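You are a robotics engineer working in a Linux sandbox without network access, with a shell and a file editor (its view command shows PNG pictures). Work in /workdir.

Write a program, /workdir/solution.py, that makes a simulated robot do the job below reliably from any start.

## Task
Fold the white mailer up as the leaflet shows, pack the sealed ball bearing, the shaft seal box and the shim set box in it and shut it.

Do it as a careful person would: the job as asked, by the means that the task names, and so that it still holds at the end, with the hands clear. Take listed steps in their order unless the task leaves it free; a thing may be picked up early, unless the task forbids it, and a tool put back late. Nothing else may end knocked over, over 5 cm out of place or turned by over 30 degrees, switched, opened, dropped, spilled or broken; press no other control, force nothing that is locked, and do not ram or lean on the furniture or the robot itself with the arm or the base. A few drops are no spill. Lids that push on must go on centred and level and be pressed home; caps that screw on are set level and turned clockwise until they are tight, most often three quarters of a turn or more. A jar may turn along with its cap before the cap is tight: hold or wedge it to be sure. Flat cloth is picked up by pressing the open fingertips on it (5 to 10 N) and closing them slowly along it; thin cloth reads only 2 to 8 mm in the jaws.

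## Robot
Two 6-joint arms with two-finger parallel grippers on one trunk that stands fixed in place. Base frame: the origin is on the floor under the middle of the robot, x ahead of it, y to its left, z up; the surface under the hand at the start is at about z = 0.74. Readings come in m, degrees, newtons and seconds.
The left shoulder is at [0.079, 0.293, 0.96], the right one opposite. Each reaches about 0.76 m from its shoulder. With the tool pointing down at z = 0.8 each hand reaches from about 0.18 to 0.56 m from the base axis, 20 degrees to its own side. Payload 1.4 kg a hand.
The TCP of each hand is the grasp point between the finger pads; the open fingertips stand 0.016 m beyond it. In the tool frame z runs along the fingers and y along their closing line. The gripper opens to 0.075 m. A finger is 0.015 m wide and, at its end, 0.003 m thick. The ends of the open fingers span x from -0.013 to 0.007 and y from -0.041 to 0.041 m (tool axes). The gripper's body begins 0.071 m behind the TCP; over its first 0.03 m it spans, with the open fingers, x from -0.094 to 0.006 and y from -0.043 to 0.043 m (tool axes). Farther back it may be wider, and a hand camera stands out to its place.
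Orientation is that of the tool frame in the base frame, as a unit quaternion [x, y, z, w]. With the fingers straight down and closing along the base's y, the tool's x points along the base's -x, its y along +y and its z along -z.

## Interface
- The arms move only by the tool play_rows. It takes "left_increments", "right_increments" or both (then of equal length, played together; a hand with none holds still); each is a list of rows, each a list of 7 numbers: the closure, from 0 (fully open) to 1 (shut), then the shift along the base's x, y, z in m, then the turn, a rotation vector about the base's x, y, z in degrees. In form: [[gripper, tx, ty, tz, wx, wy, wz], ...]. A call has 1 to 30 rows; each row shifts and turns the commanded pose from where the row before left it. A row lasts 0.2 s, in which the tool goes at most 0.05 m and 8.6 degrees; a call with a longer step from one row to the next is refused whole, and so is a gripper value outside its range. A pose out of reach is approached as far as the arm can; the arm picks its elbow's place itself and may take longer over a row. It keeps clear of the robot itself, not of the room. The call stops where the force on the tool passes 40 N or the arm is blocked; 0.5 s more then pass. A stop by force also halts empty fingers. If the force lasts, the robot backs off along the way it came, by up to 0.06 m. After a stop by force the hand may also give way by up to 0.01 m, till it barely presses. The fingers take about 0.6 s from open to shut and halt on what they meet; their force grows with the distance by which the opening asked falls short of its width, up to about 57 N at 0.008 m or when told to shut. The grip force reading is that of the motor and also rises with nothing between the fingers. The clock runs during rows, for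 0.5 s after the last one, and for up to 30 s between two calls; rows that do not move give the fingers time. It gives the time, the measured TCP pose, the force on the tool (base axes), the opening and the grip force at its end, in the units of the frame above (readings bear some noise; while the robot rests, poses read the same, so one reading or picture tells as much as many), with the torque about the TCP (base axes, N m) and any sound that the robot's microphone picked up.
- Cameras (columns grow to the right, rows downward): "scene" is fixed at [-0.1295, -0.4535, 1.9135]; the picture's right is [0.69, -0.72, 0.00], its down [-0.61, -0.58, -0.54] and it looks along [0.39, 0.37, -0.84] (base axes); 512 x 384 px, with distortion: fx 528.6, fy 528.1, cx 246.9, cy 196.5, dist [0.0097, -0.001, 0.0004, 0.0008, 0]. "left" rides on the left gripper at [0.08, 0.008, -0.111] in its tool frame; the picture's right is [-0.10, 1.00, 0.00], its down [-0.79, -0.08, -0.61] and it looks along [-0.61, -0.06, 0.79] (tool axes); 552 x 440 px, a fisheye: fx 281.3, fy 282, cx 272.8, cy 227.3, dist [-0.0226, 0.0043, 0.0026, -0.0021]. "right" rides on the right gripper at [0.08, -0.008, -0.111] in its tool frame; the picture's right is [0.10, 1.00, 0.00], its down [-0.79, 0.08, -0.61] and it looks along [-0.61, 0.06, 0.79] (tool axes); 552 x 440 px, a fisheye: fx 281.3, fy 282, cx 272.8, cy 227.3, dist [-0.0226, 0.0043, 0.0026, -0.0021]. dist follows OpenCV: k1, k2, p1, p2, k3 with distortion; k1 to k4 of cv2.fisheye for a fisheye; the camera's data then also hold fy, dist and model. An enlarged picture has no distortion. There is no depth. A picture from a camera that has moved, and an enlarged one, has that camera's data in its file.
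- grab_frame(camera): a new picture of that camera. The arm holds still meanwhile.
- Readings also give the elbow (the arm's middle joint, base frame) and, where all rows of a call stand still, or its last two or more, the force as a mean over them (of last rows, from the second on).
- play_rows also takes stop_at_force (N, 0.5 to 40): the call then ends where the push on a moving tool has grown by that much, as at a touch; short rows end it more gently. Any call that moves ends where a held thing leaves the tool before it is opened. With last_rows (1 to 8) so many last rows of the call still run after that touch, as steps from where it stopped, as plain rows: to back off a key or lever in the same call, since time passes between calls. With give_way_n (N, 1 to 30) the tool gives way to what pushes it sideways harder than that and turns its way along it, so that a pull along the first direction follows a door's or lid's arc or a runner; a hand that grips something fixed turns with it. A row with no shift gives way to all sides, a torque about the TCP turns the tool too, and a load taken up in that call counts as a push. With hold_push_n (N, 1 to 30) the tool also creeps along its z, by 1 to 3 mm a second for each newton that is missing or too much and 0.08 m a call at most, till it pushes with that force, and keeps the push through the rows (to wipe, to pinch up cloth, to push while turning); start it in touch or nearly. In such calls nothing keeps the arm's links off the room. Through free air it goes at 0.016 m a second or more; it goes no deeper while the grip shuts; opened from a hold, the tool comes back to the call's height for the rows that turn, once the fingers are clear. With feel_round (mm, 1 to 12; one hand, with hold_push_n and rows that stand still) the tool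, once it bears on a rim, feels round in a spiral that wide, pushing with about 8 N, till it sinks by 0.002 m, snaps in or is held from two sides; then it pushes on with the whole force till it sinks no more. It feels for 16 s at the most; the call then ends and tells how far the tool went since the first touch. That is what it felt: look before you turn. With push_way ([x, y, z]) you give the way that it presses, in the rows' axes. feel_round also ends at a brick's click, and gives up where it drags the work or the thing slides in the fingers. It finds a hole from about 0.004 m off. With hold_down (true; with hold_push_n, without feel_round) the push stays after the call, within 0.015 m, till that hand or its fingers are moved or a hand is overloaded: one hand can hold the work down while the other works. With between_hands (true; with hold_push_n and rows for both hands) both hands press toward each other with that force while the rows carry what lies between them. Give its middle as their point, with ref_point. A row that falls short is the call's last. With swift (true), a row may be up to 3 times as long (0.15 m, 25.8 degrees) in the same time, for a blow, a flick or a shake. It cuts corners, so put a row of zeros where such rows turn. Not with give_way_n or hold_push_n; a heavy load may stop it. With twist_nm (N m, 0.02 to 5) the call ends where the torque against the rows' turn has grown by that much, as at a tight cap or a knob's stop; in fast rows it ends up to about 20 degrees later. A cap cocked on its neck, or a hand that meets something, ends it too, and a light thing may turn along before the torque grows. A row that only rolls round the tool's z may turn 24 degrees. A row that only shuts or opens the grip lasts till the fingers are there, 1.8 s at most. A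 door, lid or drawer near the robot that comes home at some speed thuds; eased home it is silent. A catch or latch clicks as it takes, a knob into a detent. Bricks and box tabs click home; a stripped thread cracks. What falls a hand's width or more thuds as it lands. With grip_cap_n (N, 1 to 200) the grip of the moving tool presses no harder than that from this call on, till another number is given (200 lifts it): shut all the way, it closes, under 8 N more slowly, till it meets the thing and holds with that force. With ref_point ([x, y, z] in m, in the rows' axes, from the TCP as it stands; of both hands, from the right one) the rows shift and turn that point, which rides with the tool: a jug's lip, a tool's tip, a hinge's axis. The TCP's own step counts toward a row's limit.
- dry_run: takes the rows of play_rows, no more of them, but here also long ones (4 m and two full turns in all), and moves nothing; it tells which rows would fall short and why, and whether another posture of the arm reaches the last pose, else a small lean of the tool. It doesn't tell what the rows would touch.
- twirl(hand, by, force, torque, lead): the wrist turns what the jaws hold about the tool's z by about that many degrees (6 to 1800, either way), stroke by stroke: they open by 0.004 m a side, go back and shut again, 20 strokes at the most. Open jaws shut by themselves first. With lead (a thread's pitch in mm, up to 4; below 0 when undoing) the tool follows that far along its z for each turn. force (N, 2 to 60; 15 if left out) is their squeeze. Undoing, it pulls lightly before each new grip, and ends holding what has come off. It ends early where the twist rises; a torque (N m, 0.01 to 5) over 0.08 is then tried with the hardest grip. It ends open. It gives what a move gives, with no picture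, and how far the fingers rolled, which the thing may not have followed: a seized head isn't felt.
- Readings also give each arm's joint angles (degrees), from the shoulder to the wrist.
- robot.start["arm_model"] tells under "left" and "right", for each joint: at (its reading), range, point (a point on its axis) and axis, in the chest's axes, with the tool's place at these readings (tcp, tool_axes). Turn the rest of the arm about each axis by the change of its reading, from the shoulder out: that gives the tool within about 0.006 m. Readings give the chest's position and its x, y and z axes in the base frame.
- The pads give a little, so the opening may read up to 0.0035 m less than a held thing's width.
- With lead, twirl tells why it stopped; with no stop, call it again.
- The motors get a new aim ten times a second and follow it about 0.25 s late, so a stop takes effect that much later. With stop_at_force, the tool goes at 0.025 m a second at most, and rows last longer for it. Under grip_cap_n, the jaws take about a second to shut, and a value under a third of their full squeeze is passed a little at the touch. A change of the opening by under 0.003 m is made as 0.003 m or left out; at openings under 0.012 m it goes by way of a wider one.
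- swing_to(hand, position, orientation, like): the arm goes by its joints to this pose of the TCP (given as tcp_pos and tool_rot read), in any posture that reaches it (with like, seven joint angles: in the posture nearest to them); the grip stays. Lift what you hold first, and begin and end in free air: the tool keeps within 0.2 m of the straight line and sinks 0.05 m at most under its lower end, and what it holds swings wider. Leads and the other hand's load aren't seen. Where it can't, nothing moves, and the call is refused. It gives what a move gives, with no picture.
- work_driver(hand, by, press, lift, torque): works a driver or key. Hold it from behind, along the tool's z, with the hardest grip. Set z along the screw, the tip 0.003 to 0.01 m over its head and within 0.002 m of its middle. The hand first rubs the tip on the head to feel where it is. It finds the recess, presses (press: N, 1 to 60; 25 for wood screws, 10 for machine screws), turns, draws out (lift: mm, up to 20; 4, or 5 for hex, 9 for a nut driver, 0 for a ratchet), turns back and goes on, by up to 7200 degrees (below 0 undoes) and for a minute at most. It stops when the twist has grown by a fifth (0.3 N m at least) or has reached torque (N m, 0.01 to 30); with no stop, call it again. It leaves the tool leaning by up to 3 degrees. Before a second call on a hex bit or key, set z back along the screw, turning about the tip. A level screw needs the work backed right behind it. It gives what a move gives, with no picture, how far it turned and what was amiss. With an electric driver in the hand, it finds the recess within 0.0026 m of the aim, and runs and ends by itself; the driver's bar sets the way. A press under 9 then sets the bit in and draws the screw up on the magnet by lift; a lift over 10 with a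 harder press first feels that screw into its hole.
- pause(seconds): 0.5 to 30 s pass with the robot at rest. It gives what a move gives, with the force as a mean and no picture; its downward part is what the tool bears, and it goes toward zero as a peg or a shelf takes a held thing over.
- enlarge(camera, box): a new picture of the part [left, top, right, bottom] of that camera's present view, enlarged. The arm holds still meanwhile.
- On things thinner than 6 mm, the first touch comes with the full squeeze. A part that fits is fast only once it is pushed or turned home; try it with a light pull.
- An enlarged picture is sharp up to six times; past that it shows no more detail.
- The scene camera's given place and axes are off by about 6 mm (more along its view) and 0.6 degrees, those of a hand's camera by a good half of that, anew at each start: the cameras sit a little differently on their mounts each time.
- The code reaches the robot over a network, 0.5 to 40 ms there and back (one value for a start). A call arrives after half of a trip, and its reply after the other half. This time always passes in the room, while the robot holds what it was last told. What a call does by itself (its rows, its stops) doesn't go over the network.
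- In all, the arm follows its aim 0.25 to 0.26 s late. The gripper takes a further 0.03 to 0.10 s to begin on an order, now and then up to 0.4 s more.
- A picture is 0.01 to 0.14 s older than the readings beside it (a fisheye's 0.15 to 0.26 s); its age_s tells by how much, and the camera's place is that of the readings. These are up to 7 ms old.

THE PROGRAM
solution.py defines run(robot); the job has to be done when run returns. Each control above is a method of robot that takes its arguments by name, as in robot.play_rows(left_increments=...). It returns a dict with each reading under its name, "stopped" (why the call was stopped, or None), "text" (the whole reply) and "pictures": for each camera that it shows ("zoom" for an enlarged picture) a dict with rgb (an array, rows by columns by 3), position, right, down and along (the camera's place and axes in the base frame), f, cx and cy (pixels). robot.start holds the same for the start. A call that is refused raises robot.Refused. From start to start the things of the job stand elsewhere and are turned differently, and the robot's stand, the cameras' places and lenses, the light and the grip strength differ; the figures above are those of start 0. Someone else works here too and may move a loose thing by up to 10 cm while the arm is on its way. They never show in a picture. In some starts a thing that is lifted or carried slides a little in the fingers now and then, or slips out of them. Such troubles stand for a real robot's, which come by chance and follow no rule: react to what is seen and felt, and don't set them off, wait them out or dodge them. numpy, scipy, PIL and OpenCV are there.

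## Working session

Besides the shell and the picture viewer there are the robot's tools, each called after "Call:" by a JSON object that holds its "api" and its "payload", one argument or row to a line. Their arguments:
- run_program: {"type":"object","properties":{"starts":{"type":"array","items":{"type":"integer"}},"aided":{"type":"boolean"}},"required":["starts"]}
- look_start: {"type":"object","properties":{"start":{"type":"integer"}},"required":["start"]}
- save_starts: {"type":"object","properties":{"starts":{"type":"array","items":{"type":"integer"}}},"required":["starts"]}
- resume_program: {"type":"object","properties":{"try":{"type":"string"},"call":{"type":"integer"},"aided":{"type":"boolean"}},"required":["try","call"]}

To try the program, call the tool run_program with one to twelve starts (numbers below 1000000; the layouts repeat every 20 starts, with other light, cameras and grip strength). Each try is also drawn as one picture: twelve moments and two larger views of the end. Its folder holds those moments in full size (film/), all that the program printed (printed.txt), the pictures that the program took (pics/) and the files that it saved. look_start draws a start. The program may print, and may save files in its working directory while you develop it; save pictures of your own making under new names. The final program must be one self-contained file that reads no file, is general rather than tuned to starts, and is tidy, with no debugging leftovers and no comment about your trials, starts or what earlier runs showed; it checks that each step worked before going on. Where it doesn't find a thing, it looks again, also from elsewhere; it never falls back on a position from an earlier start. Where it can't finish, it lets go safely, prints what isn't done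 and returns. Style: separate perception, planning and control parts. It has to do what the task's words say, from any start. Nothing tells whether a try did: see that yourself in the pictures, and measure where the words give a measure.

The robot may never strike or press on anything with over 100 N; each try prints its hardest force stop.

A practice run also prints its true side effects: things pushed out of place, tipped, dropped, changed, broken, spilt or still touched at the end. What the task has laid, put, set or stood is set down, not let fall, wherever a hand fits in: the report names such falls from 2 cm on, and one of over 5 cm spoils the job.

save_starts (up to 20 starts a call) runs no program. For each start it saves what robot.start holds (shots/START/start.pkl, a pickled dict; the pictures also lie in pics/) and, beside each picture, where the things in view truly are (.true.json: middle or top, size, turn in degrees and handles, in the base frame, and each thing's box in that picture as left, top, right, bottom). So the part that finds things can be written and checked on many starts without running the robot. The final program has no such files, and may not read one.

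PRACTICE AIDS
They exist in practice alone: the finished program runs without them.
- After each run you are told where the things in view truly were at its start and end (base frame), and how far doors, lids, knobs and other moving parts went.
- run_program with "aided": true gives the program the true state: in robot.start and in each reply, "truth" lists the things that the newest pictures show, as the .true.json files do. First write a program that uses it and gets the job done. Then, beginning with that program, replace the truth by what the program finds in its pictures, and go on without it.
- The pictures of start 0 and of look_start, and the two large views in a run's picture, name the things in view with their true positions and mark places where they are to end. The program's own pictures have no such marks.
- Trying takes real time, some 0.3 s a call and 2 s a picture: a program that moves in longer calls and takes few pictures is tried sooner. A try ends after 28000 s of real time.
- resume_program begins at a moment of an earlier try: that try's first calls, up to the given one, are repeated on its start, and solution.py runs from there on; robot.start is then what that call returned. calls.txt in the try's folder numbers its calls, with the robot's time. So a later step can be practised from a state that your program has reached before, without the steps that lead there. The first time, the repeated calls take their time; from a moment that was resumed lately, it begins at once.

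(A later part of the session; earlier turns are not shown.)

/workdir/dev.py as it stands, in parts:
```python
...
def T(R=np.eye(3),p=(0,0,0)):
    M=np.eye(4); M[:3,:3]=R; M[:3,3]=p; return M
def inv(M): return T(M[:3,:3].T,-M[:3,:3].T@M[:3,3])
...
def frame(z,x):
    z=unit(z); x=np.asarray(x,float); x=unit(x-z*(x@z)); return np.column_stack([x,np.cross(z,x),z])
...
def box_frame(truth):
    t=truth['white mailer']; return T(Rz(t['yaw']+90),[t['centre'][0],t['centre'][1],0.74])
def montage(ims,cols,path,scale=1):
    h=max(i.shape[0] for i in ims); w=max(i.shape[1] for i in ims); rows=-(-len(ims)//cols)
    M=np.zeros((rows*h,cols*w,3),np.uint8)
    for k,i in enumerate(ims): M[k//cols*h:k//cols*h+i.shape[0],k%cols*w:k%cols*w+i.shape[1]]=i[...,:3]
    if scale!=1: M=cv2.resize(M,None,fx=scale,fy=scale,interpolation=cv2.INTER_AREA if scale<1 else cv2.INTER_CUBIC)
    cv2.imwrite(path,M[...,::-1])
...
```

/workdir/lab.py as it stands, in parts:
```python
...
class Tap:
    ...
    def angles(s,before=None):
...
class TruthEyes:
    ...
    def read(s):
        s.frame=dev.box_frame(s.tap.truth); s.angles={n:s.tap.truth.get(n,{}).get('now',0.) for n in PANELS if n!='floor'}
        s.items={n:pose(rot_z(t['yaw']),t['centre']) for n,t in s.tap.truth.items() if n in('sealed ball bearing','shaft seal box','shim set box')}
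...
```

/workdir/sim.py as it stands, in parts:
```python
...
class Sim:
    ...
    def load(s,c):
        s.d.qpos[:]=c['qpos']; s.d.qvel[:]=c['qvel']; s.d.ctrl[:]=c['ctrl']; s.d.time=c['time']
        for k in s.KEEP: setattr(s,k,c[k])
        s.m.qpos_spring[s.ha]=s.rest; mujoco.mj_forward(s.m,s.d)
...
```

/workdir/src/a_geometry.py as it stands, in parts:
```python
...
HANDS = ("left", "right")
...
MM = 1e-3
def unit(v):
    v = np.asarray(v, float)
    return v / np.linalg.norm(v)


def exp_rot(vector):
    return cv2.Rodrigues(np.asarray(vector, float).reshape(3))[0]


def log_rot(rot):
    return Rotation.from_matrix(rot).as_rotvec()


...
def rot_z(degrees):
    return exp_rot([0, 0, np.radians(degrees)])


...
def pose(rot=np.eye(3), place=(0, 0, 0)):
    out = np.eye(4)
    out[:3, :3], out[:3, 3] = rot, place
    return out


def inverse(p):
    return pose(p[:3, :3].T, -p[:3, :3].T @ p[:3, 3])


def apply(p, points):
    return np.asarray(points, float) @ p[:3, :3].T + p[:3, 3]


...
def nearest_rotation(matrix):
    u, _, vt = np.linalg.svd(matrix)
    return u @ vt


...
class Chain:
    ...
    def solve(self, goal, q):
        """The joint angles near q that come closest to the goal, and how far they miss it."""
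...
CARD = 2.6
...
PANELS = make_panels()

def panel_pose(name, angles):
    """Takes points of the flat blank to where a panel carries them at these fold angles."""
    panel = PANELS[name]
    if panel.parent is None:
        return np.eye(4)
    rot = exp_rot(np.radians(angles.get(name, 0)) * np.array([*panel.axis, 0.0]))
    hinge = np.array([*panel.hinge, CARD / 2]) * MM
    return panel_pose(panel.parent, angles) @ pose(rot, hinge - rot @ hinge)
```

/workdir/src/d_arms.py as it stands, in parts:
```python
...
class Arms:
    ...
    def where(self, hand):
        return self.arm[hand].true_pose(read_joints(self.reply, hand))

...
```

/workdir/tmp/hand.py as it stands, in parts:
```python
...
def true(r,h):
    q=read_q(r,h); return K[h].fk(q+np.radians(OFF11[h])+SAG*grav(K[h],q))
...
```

View /workdir/tmp/a.png

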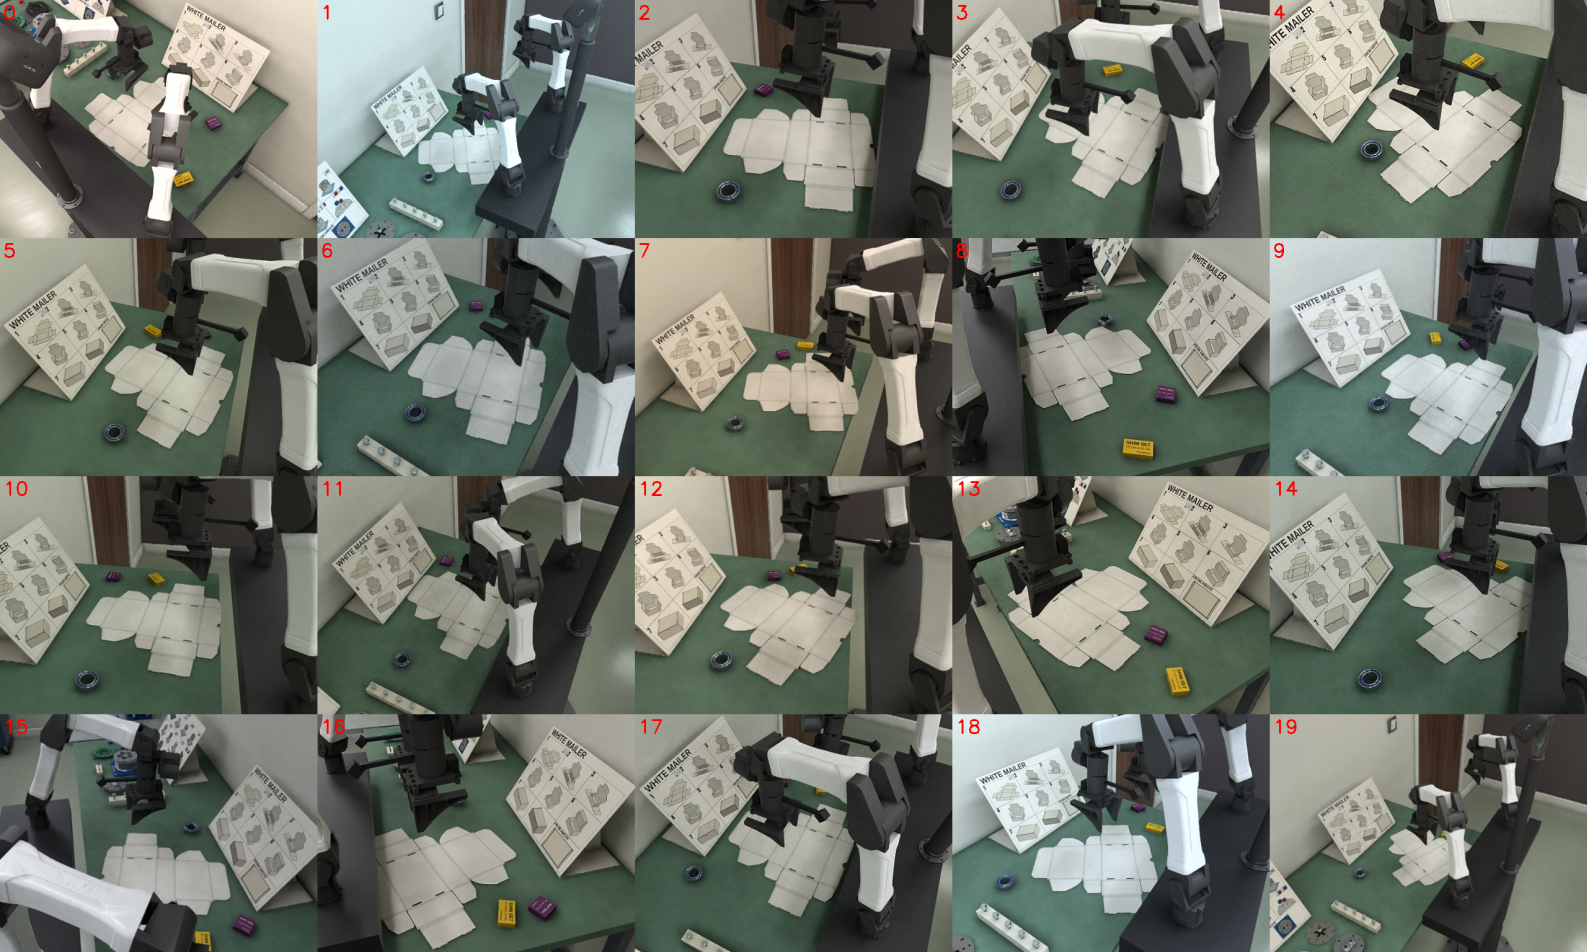

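```bash
cd /workdir && python3 - <<'E'
import pickle,dev,cv2,json,glob,numpy as np
ims=[]
for i in (1,4,6,9,15,18):
    st=pickle.load(open(f'shots/{i}/start.pkl','rb'))
    for c in ('left','right'):
        im=st['pictures'][c]['rgb'].copy(); cv2.putText(im,f'{i}{c[0]}',(5,30),0,1,(255,0,0),2); ims.append(im)
dev.montage(ims,4,'tmp/a.png',.62)
for i in range(20):
    st=pickle.load(open(f'shots/{i}/start.pkl','rb')); T={}
    for f in glob.glob(f'shots/{i}/pics/*.true.json'):
        d=json.load(open(f)); d=d if isinstance(d,list) else d.get('things',d)
        for t in d: T[t['name']]=t
    print(i,st['chest position'],np.round(st['left_tcp_pos'],2),np.round(st['right_tcp_pos'],2),*[(T[n]['centre'],round(T[n]['yaw']+(90 if 'mailer' in n else 0))) if n in T else None for n in ('white mailer','sealed ball bearing','shaft seal box','shim set box')],sep=' ')
E
```

```text
0 [0.0, 0.0, 0.96] [0.36 0.17 0.95] [ 0.32 -0.09  0.95] ([0.329, 0.092, 0.741], 4) ([0.478, 0.363, 0.75], -57) ([0.578, -0.142, 0.749], -21) ([0.297, -0.213, 0.748], 155)
1 [-0.0001, 0.0, 0.9601] [0.31 0.11 0.95] [ 0.26 -0.46  1.  ] ([0.341, 0.045, 0.741], 33) ([0.456, 0.328, 0.75], -172) ([0.394, -0.22, 0.749], -129) ([0.561, -0.183, 0.748], 88)
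2 [0.0001, 0.0001, 0.9601] [0.3  0.13 0.97] [ 0.33 -0.22  0.95] ([0.293, 0.004, 0.741], 10) ([0.493, 0.26, 0.75], 142) ([0.572, -0.191, 0.749], -109) ([0.426, -0.263, 0.748], -108)
3 [0.0001, -0.0001, 0.96] [0.36 0.16 0.95] [ 0.35 -0.18  0.95] ([0.293, 0.03, 0.741], -15) ([0.558, 0.316, 0.75], 120) ([0.56, -0.239, 0.749], 138) ([0.406, -0.27, 0.748], 31)
4 [0.0, 0.0, 0.9598] [0.35 0.19 0.95] [ 0.36 -0.17  0.95] ([0.335, 0.08, 0.741], -23) ([0.525, 0.217, 0.75], 180) ([0.533, -0.231, 0.749], 131) ([0.387, -0.243, 0.748], 66)
5 [-0.0001, 0.0, 0.9599] [0.33 0.08 0.95] [ 0.38 -0.27  0.95] ([0.351, -0.009, 0.741], -10) ([0.501, 0.242, 0.75], 137) ([0.364, -0.31, 0.749], -55) ([0.567, -0.254, 0.748], -25)
6 [-0.0, -0.0001, 0.9602] [0.26 0.07 1.  ] [ 0.28 -0.18  1.02] ([0.361, -0.029, 0.741], 15) ([0.508, 0.228, 0.75], -120) ([0.62, -0.307, 0.749], -147) ([0.408, -0.376, 0.748], 144)
7 [-0.0, 0.0, 0.96] [0.27 0.02 0.95] [ 0.3  -0.26  0.95] ([0.388, -0.117, 0.741], 21) ([0.595, 0.195, 0.75], -72) ([0.611, -0.249, 0.749], -142) ([0.545, -0.355, 0.748], 13)
8 [-0.0, 0.0002, 0.9599] [0.31 0.11 0.98] [ 0.26 -0.09  1.  ] ([0.28, 0.051, 0.741], 13) ([0.479, 0.262, 0.75], -164) ([0.55, -0.162, 0.749], -28) ([0.415, -0.313, 0.748], -22)
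9 [-0.0003, -0.0001, 0.9599] [0.26 0.08 0.99] [ 0.34 -0.21  0.95] ([0.321, 0.035, 0.741], -3) ([0.525, 0.222, 0.75], -56) ([0.441, -0.243, 0.749], -121) ([0.575, -0.214, 0.748], -51)
10 [-0.0, 0.0, 0.9601] [0.27 0.04 0.99] [ 0.35 -0.3   0.95] ([0.319, -0.076, 0.741], -3) ([0.527, 0.22, 0.75], 76) ([0.612, -0.308, 0.749], -89) ([0.439, -0.317, 0.748], -53)
11 [0.0002, -0.0002, 0.96] [0.26 0.07 0.98] [ 0.31 -0.12  0.95] ([0.331, -0.001, 0.741], 0) ([0.477, 0.334, 0.75], -121) ([0.584, -0.193, 0.749], -78) ([0.42, -0.291, 0.748], 17)
12 [-0.0002, -0.0, 0.96] [0.27 0.05 0.95] [ 0.36 -0.25  0.95] ([0.332, -0.022, 0.741], -21) ([0.532, 0.173, 0.75], 154) ([0.5, -0.274, 0.749], -165) ([0.411, -0.342, 0.748], 40)
13 [0.0, 0.0, 0.96] [0.36 0.21 0.95] [ 0.25 -0.11  1.02] ([0.401, 0.063, 0.741], 17) ([0.425, 0.316, 0.75], -162) ([0.578, -0.134, 0.749], -63) ([0.527, -0.282, 0.748], -116)
14 [0.0001, 0.0001, 0.9597] [0.27 0.03 0.95] [ 0.3  -0.26  0.95] ([0.28, -0.091, 0.741], -30) ([0.501, 0.244, 0.75], -80) ([0.474, -0.355, 0.749], 36) ([0.283, -0.357, 0.748], -31)
15 [0.0, -0.0001, 0.9601] [0.36 0.16 0.95] [ 0.27 -0.45  0.99] ([0.361, 0.077, 0.741], -15) ([0.613, 0.277, 0.75], 31) ([0.628, -0.179, 0.749], -47) ([0.489, -0.21, 0.748], -105)
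16 [-0.0001, 0.0, 0.9601] [0.28 0.   0.95] [ 0.27 -0.29  1.02] ([0.253, -0.181, 0.741], 16) ([0.458, 0.16, 0.75], -1) ([0.543, -0.379, 0.749], -149) ([0.453, -0.371, 0.748], -111)
17 [-0.0001, -0.0001, 0.96] [0.34 0.2  0.98] [ 0.31 -0.11  0.95] ([0.304, 0.096, 0.741], 1) ([0.619, 0.347, 0.75], -119) ([0.558, -0.166, 0.749], 44) ([0.392, -0.217, 0.748], 107)
18 [0.0001, 0.0001, 0.96] [0.36 0.18 0.95] [ 0.33 -0.08  0.95] ([0.358, 0.106, 0.741], 35) ([0.603, 0.408, 0.75], 69) ([0.471, -0.261, 0.749], -110) ([0.331, -0.146, 0.748], -174)
19 [-0.0001, 0.0, 0.9601] [0.32 0.1  0.95] [ 0.32 -0.53  0.95] ([0.33, 0.023, 0.741], -21) ([0.592, 0.308, 0.75], -53) ([0.586, -0.224, 0.749], 17) ([0.377, -0.201, 0.748], -76)
```

View /workdir/tmp/a.png

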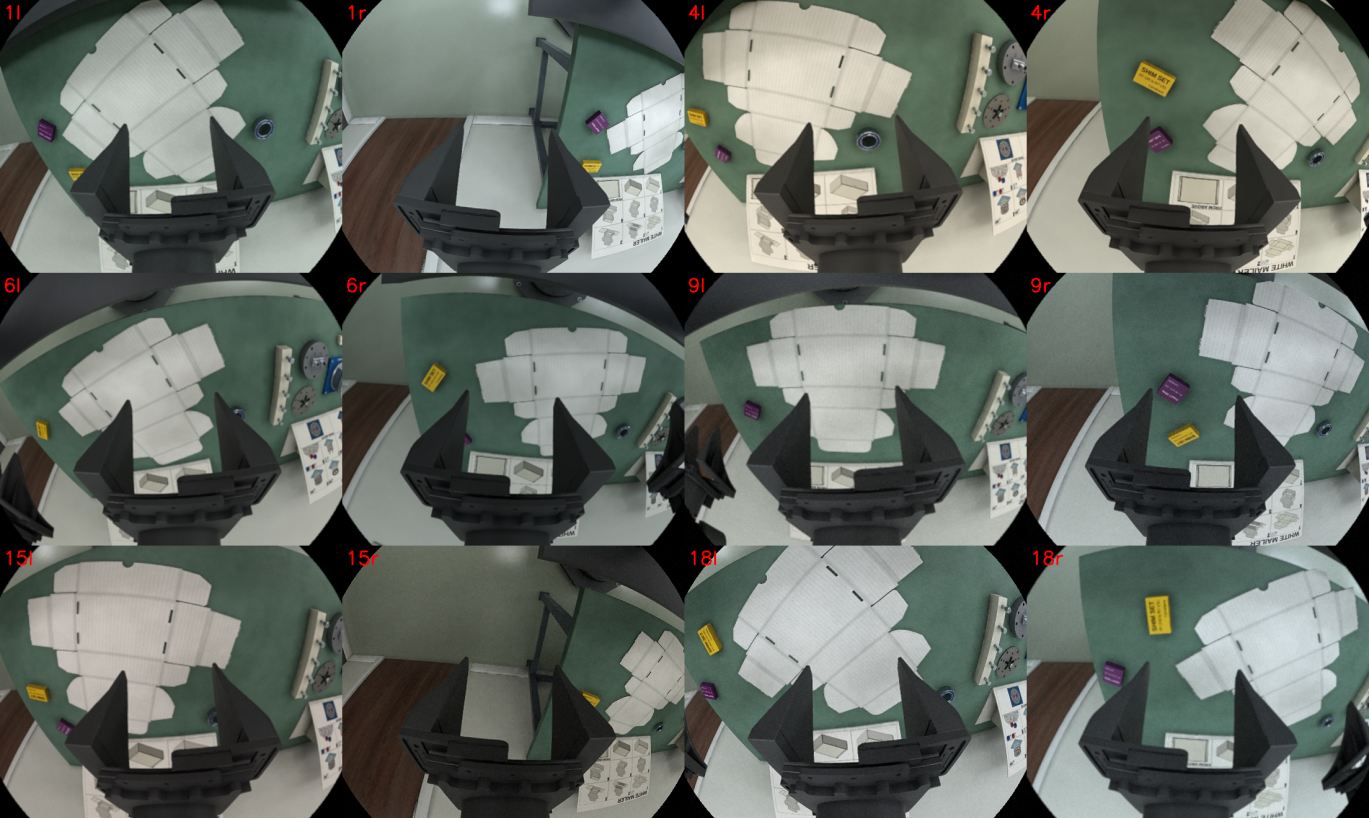

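```bash
cd /workdir && python3 - <<'E'
import pickle,dev,cv2,numpy as np
st,log=pickle.load(open('runs/032_start11/log.pkl','rb'))
P=[l for l in log if l[0]=='pic']
print([(i,l[1][0],l[5]) for i,l in enumerate(P) if 'end' in l[5]])
e=[l for l in P if 'end' in l[5] and l[1]!='scene']
ims=[e[2][2]['rgb'],e[3][2]['rgb'],e[-2][2]['rgb'],e[-1][2]['rgb']]
ims+= [cv2.resize(e[-1][2]['rgb'][40:260,276:552],None,fx=2,fy=2,interpolation=cv2.INTER_NEAREST),cv2.resize(e[-2][2]['rgb'][60:280,100:376],None,fx=2,fy=2,interpolation=cv2.INTER_NEAREST)]
dev.montage(ims,3,'tmp/a.png',1)
for l in P[::6]:
    im=l[2]['rgb'].astype(float); g=(im[...,1]-im[...,0])/(im[...,1]+im[...,0]+1); lo=im.min(2)
    print(l[1][0],np.median(im[g>.13],0),np.median(im[lo>np.percentile(lo,90)],0))
E
```

```text
[(4, 's', 'nip end'), (5, 'l', 'nip end'), (6, 'r', 'nip end'), (19, 's', 'front end'), (20, 'l', 'front end'), (21, 'r', 'front end'), (37, 's', 'earsR end'), (38, 'l', 'earsR end'), (39, 'r', 'earsR end'), (56, 's', 'earsL end'), (57, 'l', 'earsL end'), (58, 'r', 'earsL end')]
l [53. 69. 55.] [167. 164. 152.]
r [26. 36. 30.] [183. 183. 171.]
l [ 7. 11.  7.] [183. 180. 166.]
l [3. 6. 3.] [197. 193. 179.]
l [42. 59. 51.] [216. 211. 196.]
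l [51. 67. 54.] [198. 193. 180.]
l [42. 59. 51.] [210. 205. 191.]
r [55. 73. 60.] [184. 185. 175.]
r [54. 72. 59.] [181. 181. 170.]
r [59. 77. 63.] [181. 181. 170.]
```

View /workdir/tmp/a.png

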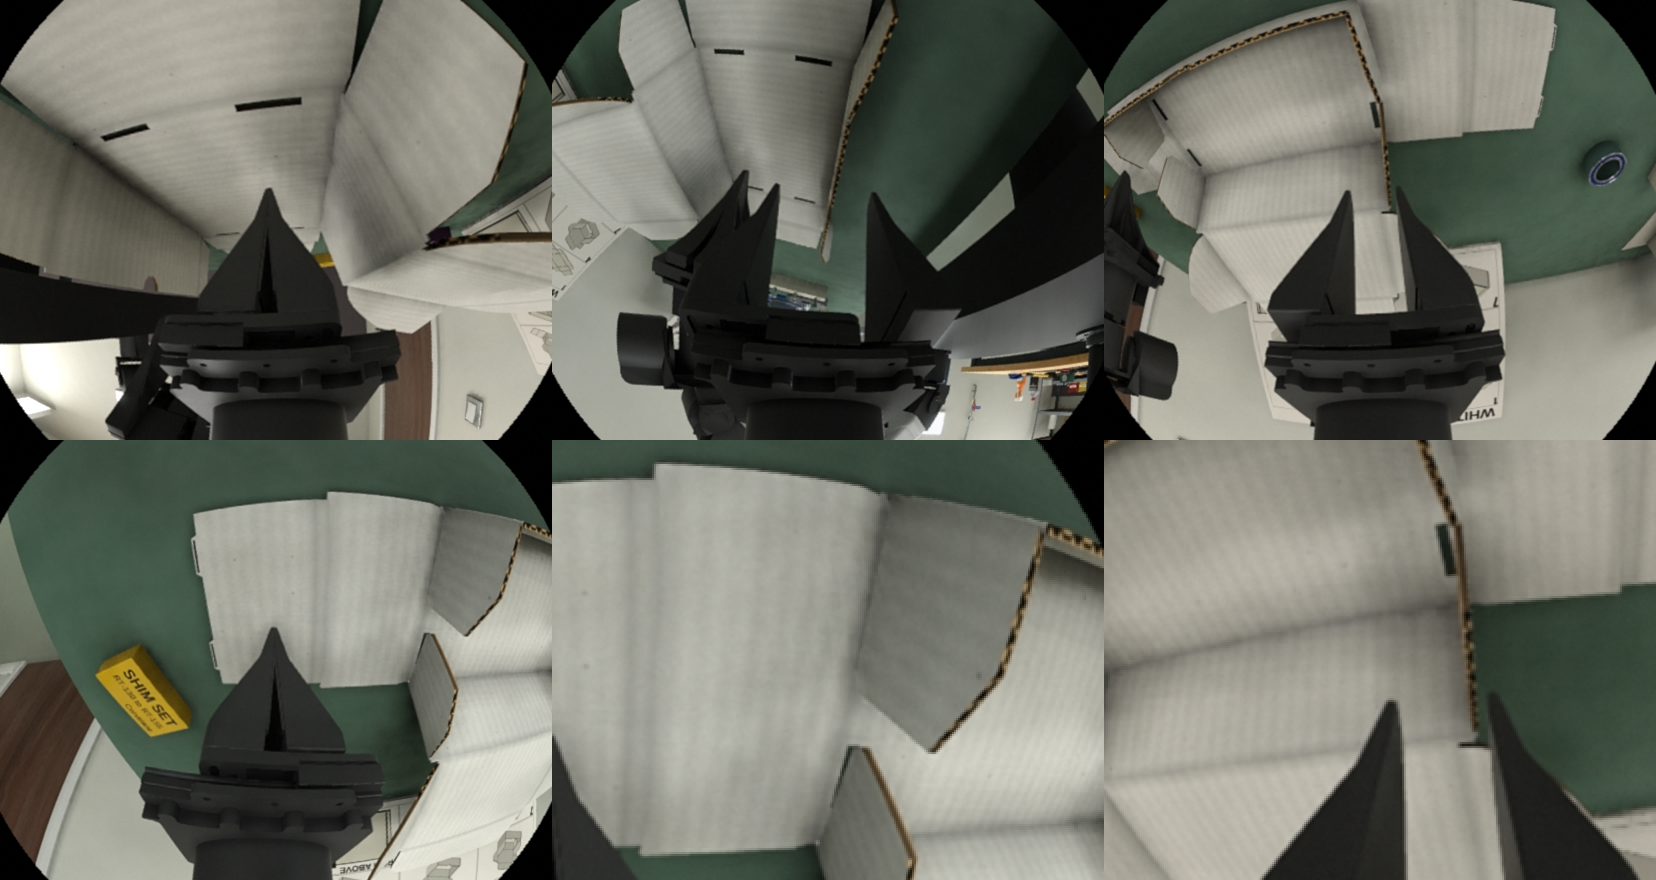

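```bash
cd /workdir && cat > src/b_sight.py <<'E'


# ======================================================================================
# Perception
# ======================================================================================


def camera_pose(picture):
    return pose(nearest_rotation(np.column_stack([picture[k] for k in ("right", "down", "along")])), picture["position"])


def white_of(picture):
    """The colour that white card has in a camera."""
    low = picture["rgb"].min(2)
    return np.median(picture["rgb"][low >= np.percentile(low, 90)], 0).astype(np.float32)


def read_at(image, pixels):
    flat = pixels.reshape(len(pixels), -1, 2).astype(np.float32)
    return cv2.remap(image, flat, None, cv2.INTER_LINEAR).reshape(pixels.shape[:-1])


class View:
    """A hand camera's picture, sorted into card, table and the brown of cut edges."""

    def __init__(self, picture, place, white):
        self.place = place
        self.focal = np.array([picture["f"], picture.get("fy", picture["f"])])
        self.centre = np.array([picture["cx"], picture["cy"]])
        self.fisheye = picture["dist"] if picture.get("model") == "fisheye" else None
        self.colour = cv2.GaussianBlur(picture["rgb"].astype(np.float32), (0, 0), 0.7) / white
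        red, green, blue = self.colour.transpose(2, 0, 1)
        high, low = self.colour.max(2), self.colour.min(2)
        self.light = (red + blue) / 2
        self.table = ((green - red > 0.07 * (green + red) + 0.01) & (green > blue)).astype(np.float32)
        self.card = ((high - low < 0.14 * high) & (low > 0.42)).astype(np.float32) * (1 - self.table)
        self.brown = cv2.morphologyEx(np.maximum(red - blue, 0) * (red > green), cv2.MORPH_TOPHAT, np.ones((13, 13)))
        self.near_brown = cv2.dilate((self.brown > 0.09).astype(np.float32), np.ones((5, 5)))

    def project(self, points):
        """The pixels of points in the base frame."""
        x = apply(inverse(self.place), points)
        if self.fisheye is None:
            return x[..., :2] / np.maximum(x[..., 2:], 1e-3) * self.focal + self.centre
        radius = np.linalg.norm(x[..., :2], axis=-1, keepdims=True) + 1e-12
        angle = np.minimum(np.arctan2(radius, x[..., 2:]), 1.5)
        bent = angle * np.polyval([*self.fisheye[::-1], 1], angle ** 2)
        return x[..., :2] / radius * bent * self.focal + self.centre

    def from_above(self, image, xs, ys, z):
        """An image laid out on a level plane, with a row for each x and a column for each y."""
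        grid = np.stack([*np.meshgrid(xs, ys, indexing="ij"), np.full((len(xs), len(ys)), z)], -1)
        return cv2.remap(image, self.project(grid).astype(np.float32), None, cv2.INTER_LINEAR)


class Outline:
    """Points along the edges of all panels, and which of them a camera sees."""

    NAMES = list(PANELS)
    CORNER = np.array([-140.0, -245.0])

    def __init__(self):
        self.labels = np.full((900, 980), 255, np.uint8)
        for index, panel in enumerate(PANELS.values()):
            cv2.fillPoly(self.labels, [((np.array(panel.outline) - self.CORNER)[:, ::-1] * 32).astype(np.int32)], index, shift=4)
        samples = [sample for index in range(len(PANELS)) for sample in self.along(index)]
        self.panel, self.point, self.normal, self.cut = map(np.array, zip(*samples))

    def label(self, uv):
        cells = np.clip(np.nan_to_num((uv - self.CORNER) * 2 + 0.5), 0, np.array(self.labels.shape) - 1).astype(int)
        return self.labels[cells[..., 0], cells[..., 1]]

    def along(self, index):
        name = self.NAMES[index]
        corners = np.array(PANELS[name].outline)
        joined = [i for i, other in enumerate(self.NAMES) if name == PANELS[other].parent or other == PANELS[name].parent]
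        sense = np.sign(cv2.contourArea(corners.astype(np.float32), True))
        for a, b in zip(corners, np.roll(corners, -1, 0)):
            count, normal = int(np.linalg.norm(b - a) / 4), unit([b[1] - a[1], a[0] - b[0]]) * sense
            for t in (np.arange(count) + 0.5) / count:
                u, v = point = a + t * (b - a)
                if abs(v) < 228 or not 17 < abs(u) < 47:
                    yield index, np.r_[point, CARD / 2] * MM, np.r_[normal, 0], self.label(point + normal) not in joined

    def poses(self, frame, angles):
        found = {None: frame}
        for name, panel in PANELS.items():
            found[name] = found[panel.parent] @ hinge_pose(name, angles.get(name, 0))
        return np.array([found[name] for name in PANELS])

    def depth(self, poses, eye, points):
        """Where the lines from the eye to these points (at 1) first meet a panel."""
        nearest = np.full(len(points), np.inf)
        for index, place in enumerate(poses):
            start, rays = apply(inverse(place), eye) / MM, (points - eye) @ place[:3, :3] / MM
            t = (CARD * (start[2] > CARD / 2) - start[2]) / (rays[:, 2] + 1e-12)
            hit = (t > 0) & (self.label(start[:2] + t[:, None] * rays[:, :2]) == index)
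            nearest = np.where(hit, np.minimum(nearest, t), nearest)
        return nearest

    def seen(self, view, frame, angles):
        """The visible cut edges and rims against the table, with their pixels and the way out of the panel."""
        poses, eye = self.poses(frame, angles), view.place[:3, 3]
        rots = poses[self.panel, :3, :3]
        middle = np.einsum("nij,nj->ni", rots, self.point) + poses[self.panel, :3, 3]
        normal, up = np.einsum("nij,nj->ni", rots, self.normal), rots[:, :, 2]
        rays = middle - eye
        pixel = np.linalg.norm(rays, axis=1) / view.focal[0]
        rays /= np.linalg.norm(rays, axis=1, keepdims=True)
        side = np.cross(rays, np.cross(normal, up))
        length = np.linalg.norm(side, axis=1)
        side *= (np.sign((side * normal).sum(1)) / (length + 1e-9))[:, None]
        cut = self.cut & ((rays * normal).sum(1) < 0) & (CARD * MM * abs((side * up).sum(1)) > 1.3 * pixel)
        rise = np.where(cut, 0, -np.sign((rays * up).sum(1)) * CARD / 2 * MM)
        place, out = middle + rise[:, None] * up, np.maximum(3.5 * pixel, 3 * MM)[:, None] * side
        inside, outside, face = np.split(self.depth(poses, eye, np.vstack([place - out, place + out, middle + MM * normal])), 3)
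        rim = np.isinf(outside) & (abs(inside - 1) < 0.08) & ((side * normal).sum(1) > 0.25)
        pixels = view.project(place)
        keep = np.where(cut, face > 0.99, rim) & (length > 0.35)
        keep &= ((pixels > 5) & (pixels < np.array(view.light.shape[::-1]) - 6)).all(1)
        along = view.project(place + MM * np.cross(normal, up)) - pixels
        way = along[:, ::-1] * [1, -1] / (np.linalg.norm(along, axis=1, keepdims=True) + 1e-9)
        way *= np.sign(((view.project(place + out) - pixels) * way).sum(1))[:, None]
        local = self.point + rise[:, None] * [0, 0, 1]
        return Edges(*(part[keep] for part in (self.panel, local, cut, pixels, way)))


Edges = namedtuple("Edges", "panel point cut pixels way")
Fit = namedtuple("Fit", "frame angles spread matched")
OUTLINE = Outline()


def match(view, edges, reach):
    """How far (pixels) along its way the picture has each edge, and whether it has it at all."""
    steps = np.arange(-reach - 3, reach + 3.1, 0.5)
    pixels = edges.pixels[:, None] + edges.way[:, None] * steps[:, None]
    beside = 1.5 * edges.way[:, None, ::-1] * [1, -1]
    light, card, table = (read_at(image, pixels) for image in (view.light, view.card, view.table))
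    brown = sum(read_at(view.brown, pixels + k * beside) for k in (-1, 0, 1)) / 3
    rims = (light[:, 4:-8] - light[:, 8:-4]) * (card[:, :-12] > 0.5) * (table[:, 12:] > 0.5)
    cuts = (brown[:, 4:-8] + brown[:, 6:-6] + brown[:, 8:-4]) / 2
    answer, steps = np.where(edges.cut[:, None], cuts, rims), steps[6:-6]
    best = np.argmax(answer * (1 - 0.5 * abs(steps) / reach), 1)
    near = abs(steps - steps[best, None]) <= 2.5
    peak = (answer * near).max(1)
    weight = np.maximum(answer - 0.6 * peak[:, None], 0) * near + 1e-12
    return weight @ steps / weight.sum(1), (peak > 0.09) & (abs(steps[best]) < reach)


def agreement(view, frame, angles):
    """For each panel, the number of its edge points that the picture bears out, less those that it denies."""
    edges = OUTLINE.seen(view, frame, angles)
    if not len(edges.panel):
        return np.zeros(len(PANELS))
    inside, outside = edges.pixels - 3 * edges.way, edges.pixels + 3 * edges.way
    rims = read_at(view.card, inside) * read_at(view.table, outside) - read_at(view.table, inside)
    brown = read_at(view.near_brown, edges.pixels)
    cuts = brown - 0.7 * (1 - brown) * (read_at(view.card, edges.pixels) + read_at(view.table, edges.pixels))
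    return np.bincount(edges.panel, np.where(edges.cut, cuts, rims), len(PANELS))


def fit(view, frame, angles, doubts, level=(1.5, 0.3), reaches=(14, 9, 5, 3, 2)):
    """Fits the mailer's pose and fold angles to a picture.

    doubts says by how many degrees some angles may be off; level, how far (mm, degrees) the pose may leave the table."""
    names = list(doubts)
    prior = 1 / np.array([20, 20, level[0], level[1], level[1], 6, *doubts.values()]) ** 2

    def state(x):
        return (frame @ pose(exp_rot(np.radians(x[3:6])), x[:3] * MM),
                {**angles, **{name: angles.get(name, 0) + change for name, change in zip(names, x[6:])}})

    def offsets(x, edges):
        poses = OUTLINE.poses(*state(x))[edges.panel]
        places = np.einsum("nij,nj->ni", poses[:, :3, :3], edges.point) + poses[:, :3, 3]
        return ((view.project(places) - edges.pixels) * edges.way).sum(1)

    x, information, matched = np.zeros(len(prior)), np.diag(prior), 0
    for reach in reaches:
        edges = OUTLINE.seen(view, *state(x))
        if len(edges.panel) < 10:
            break
        shift, found = match(view, edges, reach)
        slopes = np.column_stack([offsets(x + 0.01 * step, edges) / 0.01 for step in np.eye(len(x))])
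        move = np.zeros(len(x))
        for width in (1, 0.5, 0.25, 0.25):
            weight = 0.3 * found / (1 + ((slopes @ move - shift) / (width * reach)) ** 2) ** 2
            information = slopes.T @ (slopes * weight[:, None]) + np.diag(prior)
            move = np.linalg.solve(information, slopes.T @ (weight * shift) - prior * x)
        x, matched = x + move, int((found & (abs(slopes @ move - shift) < 1)).sum())
    return Fit(*state(x), np.sqrt(np.diag(np.linalg.inv(information))), matched)


def find_blank(view, height):
    """The pose of the flat blank that agrees best with a picture, and how well it does."""
    cell = 4
    xs, ys = np.arange(-200, 1000, cell) * MM, np.arange(-750, 750, cell) * MM
    ground = view.from_above(view.card - view.table, xs, ys, height)
    span = np.arange(-330, 331, cell)
    grid, best = np.stack(np.meshgrid(span, span, indexing="ij"), -1), (-1, None)
    for yaw in range(-90, 91, 3):
        shape = (OUTLINE.label(grid @ rot_z(yaw)[:2, :2]) < 255).astype(np.float32)
        shape = cv2.morphologyEx(shape, cv2.MORPH_CLOSE, np.ones((3, 3)))
        pattern = 2.5 * shape - 1.5 * cv2.dilate(shape, np.ones((13, 13)))
        scores = cv2.matchTemplate(ground, pattern.astype(np.float32), cv2.TM_CCORR) / abs(pattern).sum()
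        row, column = np.unravel_index(scores.argmax(), scores.shape)
        if scores.max() > best[0]:
            best = scores.max(), pose(rot_z(yaw), [xs[row] + 330 * MM, ys[column] + 330 * MM, height])
    return best[::-1]
E
python3 - <<'E'
s=open('/workdir/src/a_geometry.py').read()
i=s.index('def panel_pose')
s=s[:i]+'''def hinge_pose(name, angle):
    panel = PANELS[name]
    if panel.parent is None:
        return np.eye(4)
    rot = exp_rot(np.radians(angle) * np.array([*panel.axis, 0.0]))
    hinge = np.array([*panel.hinge, CARD / 2]) * MM
    return pose(rot, hinge - rot @ hinge)


def panel_pose(name, angles):
    """Takes points of the flat blank to where a panel carries them at these fold angles."""
    if name is None:
        return np.eye(4)
    return panel_pose(PANELS[name].parent, angles) @ hinge_pose(name, angles.get(name, 0))
'''
open('/workdir/src/a_geometry.py','w').write(s)
E
cat > tmp/p1.py <<'E'
import sys; sys.path.insert(0,'/workdir')
from lab import *
import json
np.set_printoptions(precision=1)
def draw(v,rgb,F):
    im=rgb.copy(); e=OUTLINE.seen(v,F.frame,F.angles)
    if len(e.panel):
        sh,ok=match(v,e,2)
        for p,c,o in zip(e.pixels,e.cut,ok): cv2.circle(im,tuple(int(z*8) for z in p),7,((255,0,255) if c else (255,0,0)) if o else (0,0,255),-1,shift=3)
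    return im
if __name__=='__main__':
  ims=[]
  for i in range(20):
    st=pickle.load(open(f'shots/{i}/start.pkl','rb')); T={}
    for f in glob.glob(f'shots/{i}/pics/*.true.json'):
        d=json.load(open(f)); d=d if isinstance(d,list) else d.get('things',d)
        for t in d: T[t['name']]=t
    B=dev.box_frame(T); out=[]
    for h in HANDS:
        p=st['pictures'][h]; t0=time.time(); v=View(p,camera_pose(p),white_of(p)); f,sc=find_blank(v,.74); t1=time.time()
        F=fit(v,f,{},{},(20,4),(30,20,14,9,5,3,2)); D=inverse(B)@F.frame
        out.append(f'{sc:.2f} n{F.matched} {D[:3,3]/MM} {np.degrees(log_rot(D[:3,:3]))} sp{F.spread[:3].max():.1f}')
        if i in(1,4,15): ims.append(draw(v,p['rgb'],F))
    print(i,*out,f'{t1-t0:.1f} {time.time()-t1:.1f}s')
  dev.montage(ims,3,'tmp/a.png',.9)
E
python3 tmp/p1.py
```

```text
0 0.78 n297 [ -5.1 -13.5  -2.1] [-1.7  0.5  0.0] sp0.6 0.61 n314 [11.5 10.8  4.6] [ 0.9 -2.6 -1.1] sp0.7 0.2 0.1s
1 0.76 n295 [ -3.1 -16.8  -1.2] [-2.2  0.1  0.3] sp0.5 0.67 n246 [-25.7  11.1  -3.3] [0.4 2.5 1.9] sp3.0 0.2 0.1s
2 0.79 n309 [-10.5   7.3  -4.4] [1.0 3.4 1.3] sp0.7 0.73 n248 [16.5  1.7  0.6] [ 0.0 -2.4 -1.3] sp0.8 0.2 0.1s
3 0.73 n251 [-15.1   9.7   1.5] [ 1.2  1.7 -1.2] sp0.8 0.57 n287 [ 5.4 24.2 17.6] [ 4.3 -0.6 -1.9] sp0.7 0.2 0.1s
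4 0.80 n309 [-5.6 -6.6 -2.6] [-1.4  1.5 -0.5] sp0.6 0.63 n316 [ 1.0  7.6 14.1] [ 1.4  1.4 -2.3] sp0.5 0.2 0.1s
5 0.79 n341 [ -6.3 -15.9  -1.8] [-2.6  1.3 -1.3] sp0.6 0.77 n336 [  6.3  -9.5 -17.8] [-2.0 -2.4  0.5] sp0.6 0.1 0.1s
6 0.70 n335 [ 13.5 -17.7  11.8] [-3.7 -0.3  6.1] sp0.8 0.69 n333 [ 3.5 10.9  9.5] [ 2.3 -0.3 -2.5] sp0.9 0.2 0.1s
7 0.61 n271 [ -0.7 -14.7   7.0] [-2.9 -0.3  3.3] sp0.7 0.51 n285 [17.7  4.7 10.8] [ 1.7 -2.8 -1.4] sp0.8 0.1 0.1s
8 0.78 n251 [-1.9  2.6  4.0] [0.4 0.2 1.8] sp0.7 0.71 n292 [-15.2 -19.4  -9.8] [-1.0  4.2 -1.5] sp1.0 0.1 0.1s
9 0.78 n292 [-6.7  2.5 -1.5] [ 1.3  0.7 -3.7] sp0.7 0.74 n277 [-3.4 -0.9 -1.6] [-0.1  0.2  0.5] sp0.8 0.2 0.1s
10 0.76 n314 [-16.7  23.4  -4.8] [ 3.4  3.0 -5.0] sp0.7 0.77 n296 [-2.7 -4.1 -3.9] [-1.7  1.5 -0.2] sp0.7 0.2 0.1s
11 0.70 n283 [ -6.2 -31.6   5.0] [-4.6  0.2  0.1] sp0.7 0.81 n317 [-4.2 -3.7 -4.2] [-0.7  0.9 -0.4] sp0.6 0.2 0.1s
12 0.71 n290 [-13.3  26.3   1.4] [ 4.0  3.6 -0.0] sp0.6 0.67 n304 [3.6 6.9 7.0] [ 1.3 -1.5 -0.1] sp0.6 0.2 0.1s
13 0.65 n337 [ 12.7 -14.4   6.4] [-1.8 -2.9 -0.8] sp0.6 0.70 n311 [-0.4 -5.6 -2.4] [ 0.1  0.5 -2.0] sp1.0 0.1 0.1s
14 0.71 n265 [ 0.7 -7.0 -2.6] [-1.0  0.1  0.2] sp0.9 0.76 n279 [10.6 -3.8 -4.0] [-0.8 -2.4 -0.5] sp0.8 0.1 0.1s
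15 0.68 n340 [  9.9 -16.4   6.5] [-1.7 -3.4 -1.7] sp0.6 0.69 n264 [ 4.6 11.8 16.5] [ 1.4  2.7 -2.1] sp1.7 0.2 0.1s
16 0.72 n255 [-2.9 14.9 -0.2] [ 1.7  1.1 -2.7] sp1.1 0.73 n264 [-9.6  7.0  3.6] [ 0.9  2.5 -0.8] sp1.1 0.1 0.1s
17 0.75 n322 [ 1.4 -6.5  5.6] [-0.8 -1.3 -0.4] sp0.6 0.82 n346 [-5.1 -7.2 -1.0] [-0.8  1.5  0.4] sp0.6 0.2 0.1s
18 0.77 n295 [-8.4 -3.1  1.9] [-0.9  1.3  1.4] sp0.5 0.68 n268 [-6.1  6.0  6.3] [ 0.0 -0.3  1.6] sp0.8 0.2 0.1s
19 0.72 n304 [-1.8  0.3  1.9] [-0.9  0.1  0.9] sp0.6 0.55 n209 [ 3.3 -0.7 -0.1] [-1.2  1.1 -1.2] sp2.3 0.1 0.1s
```

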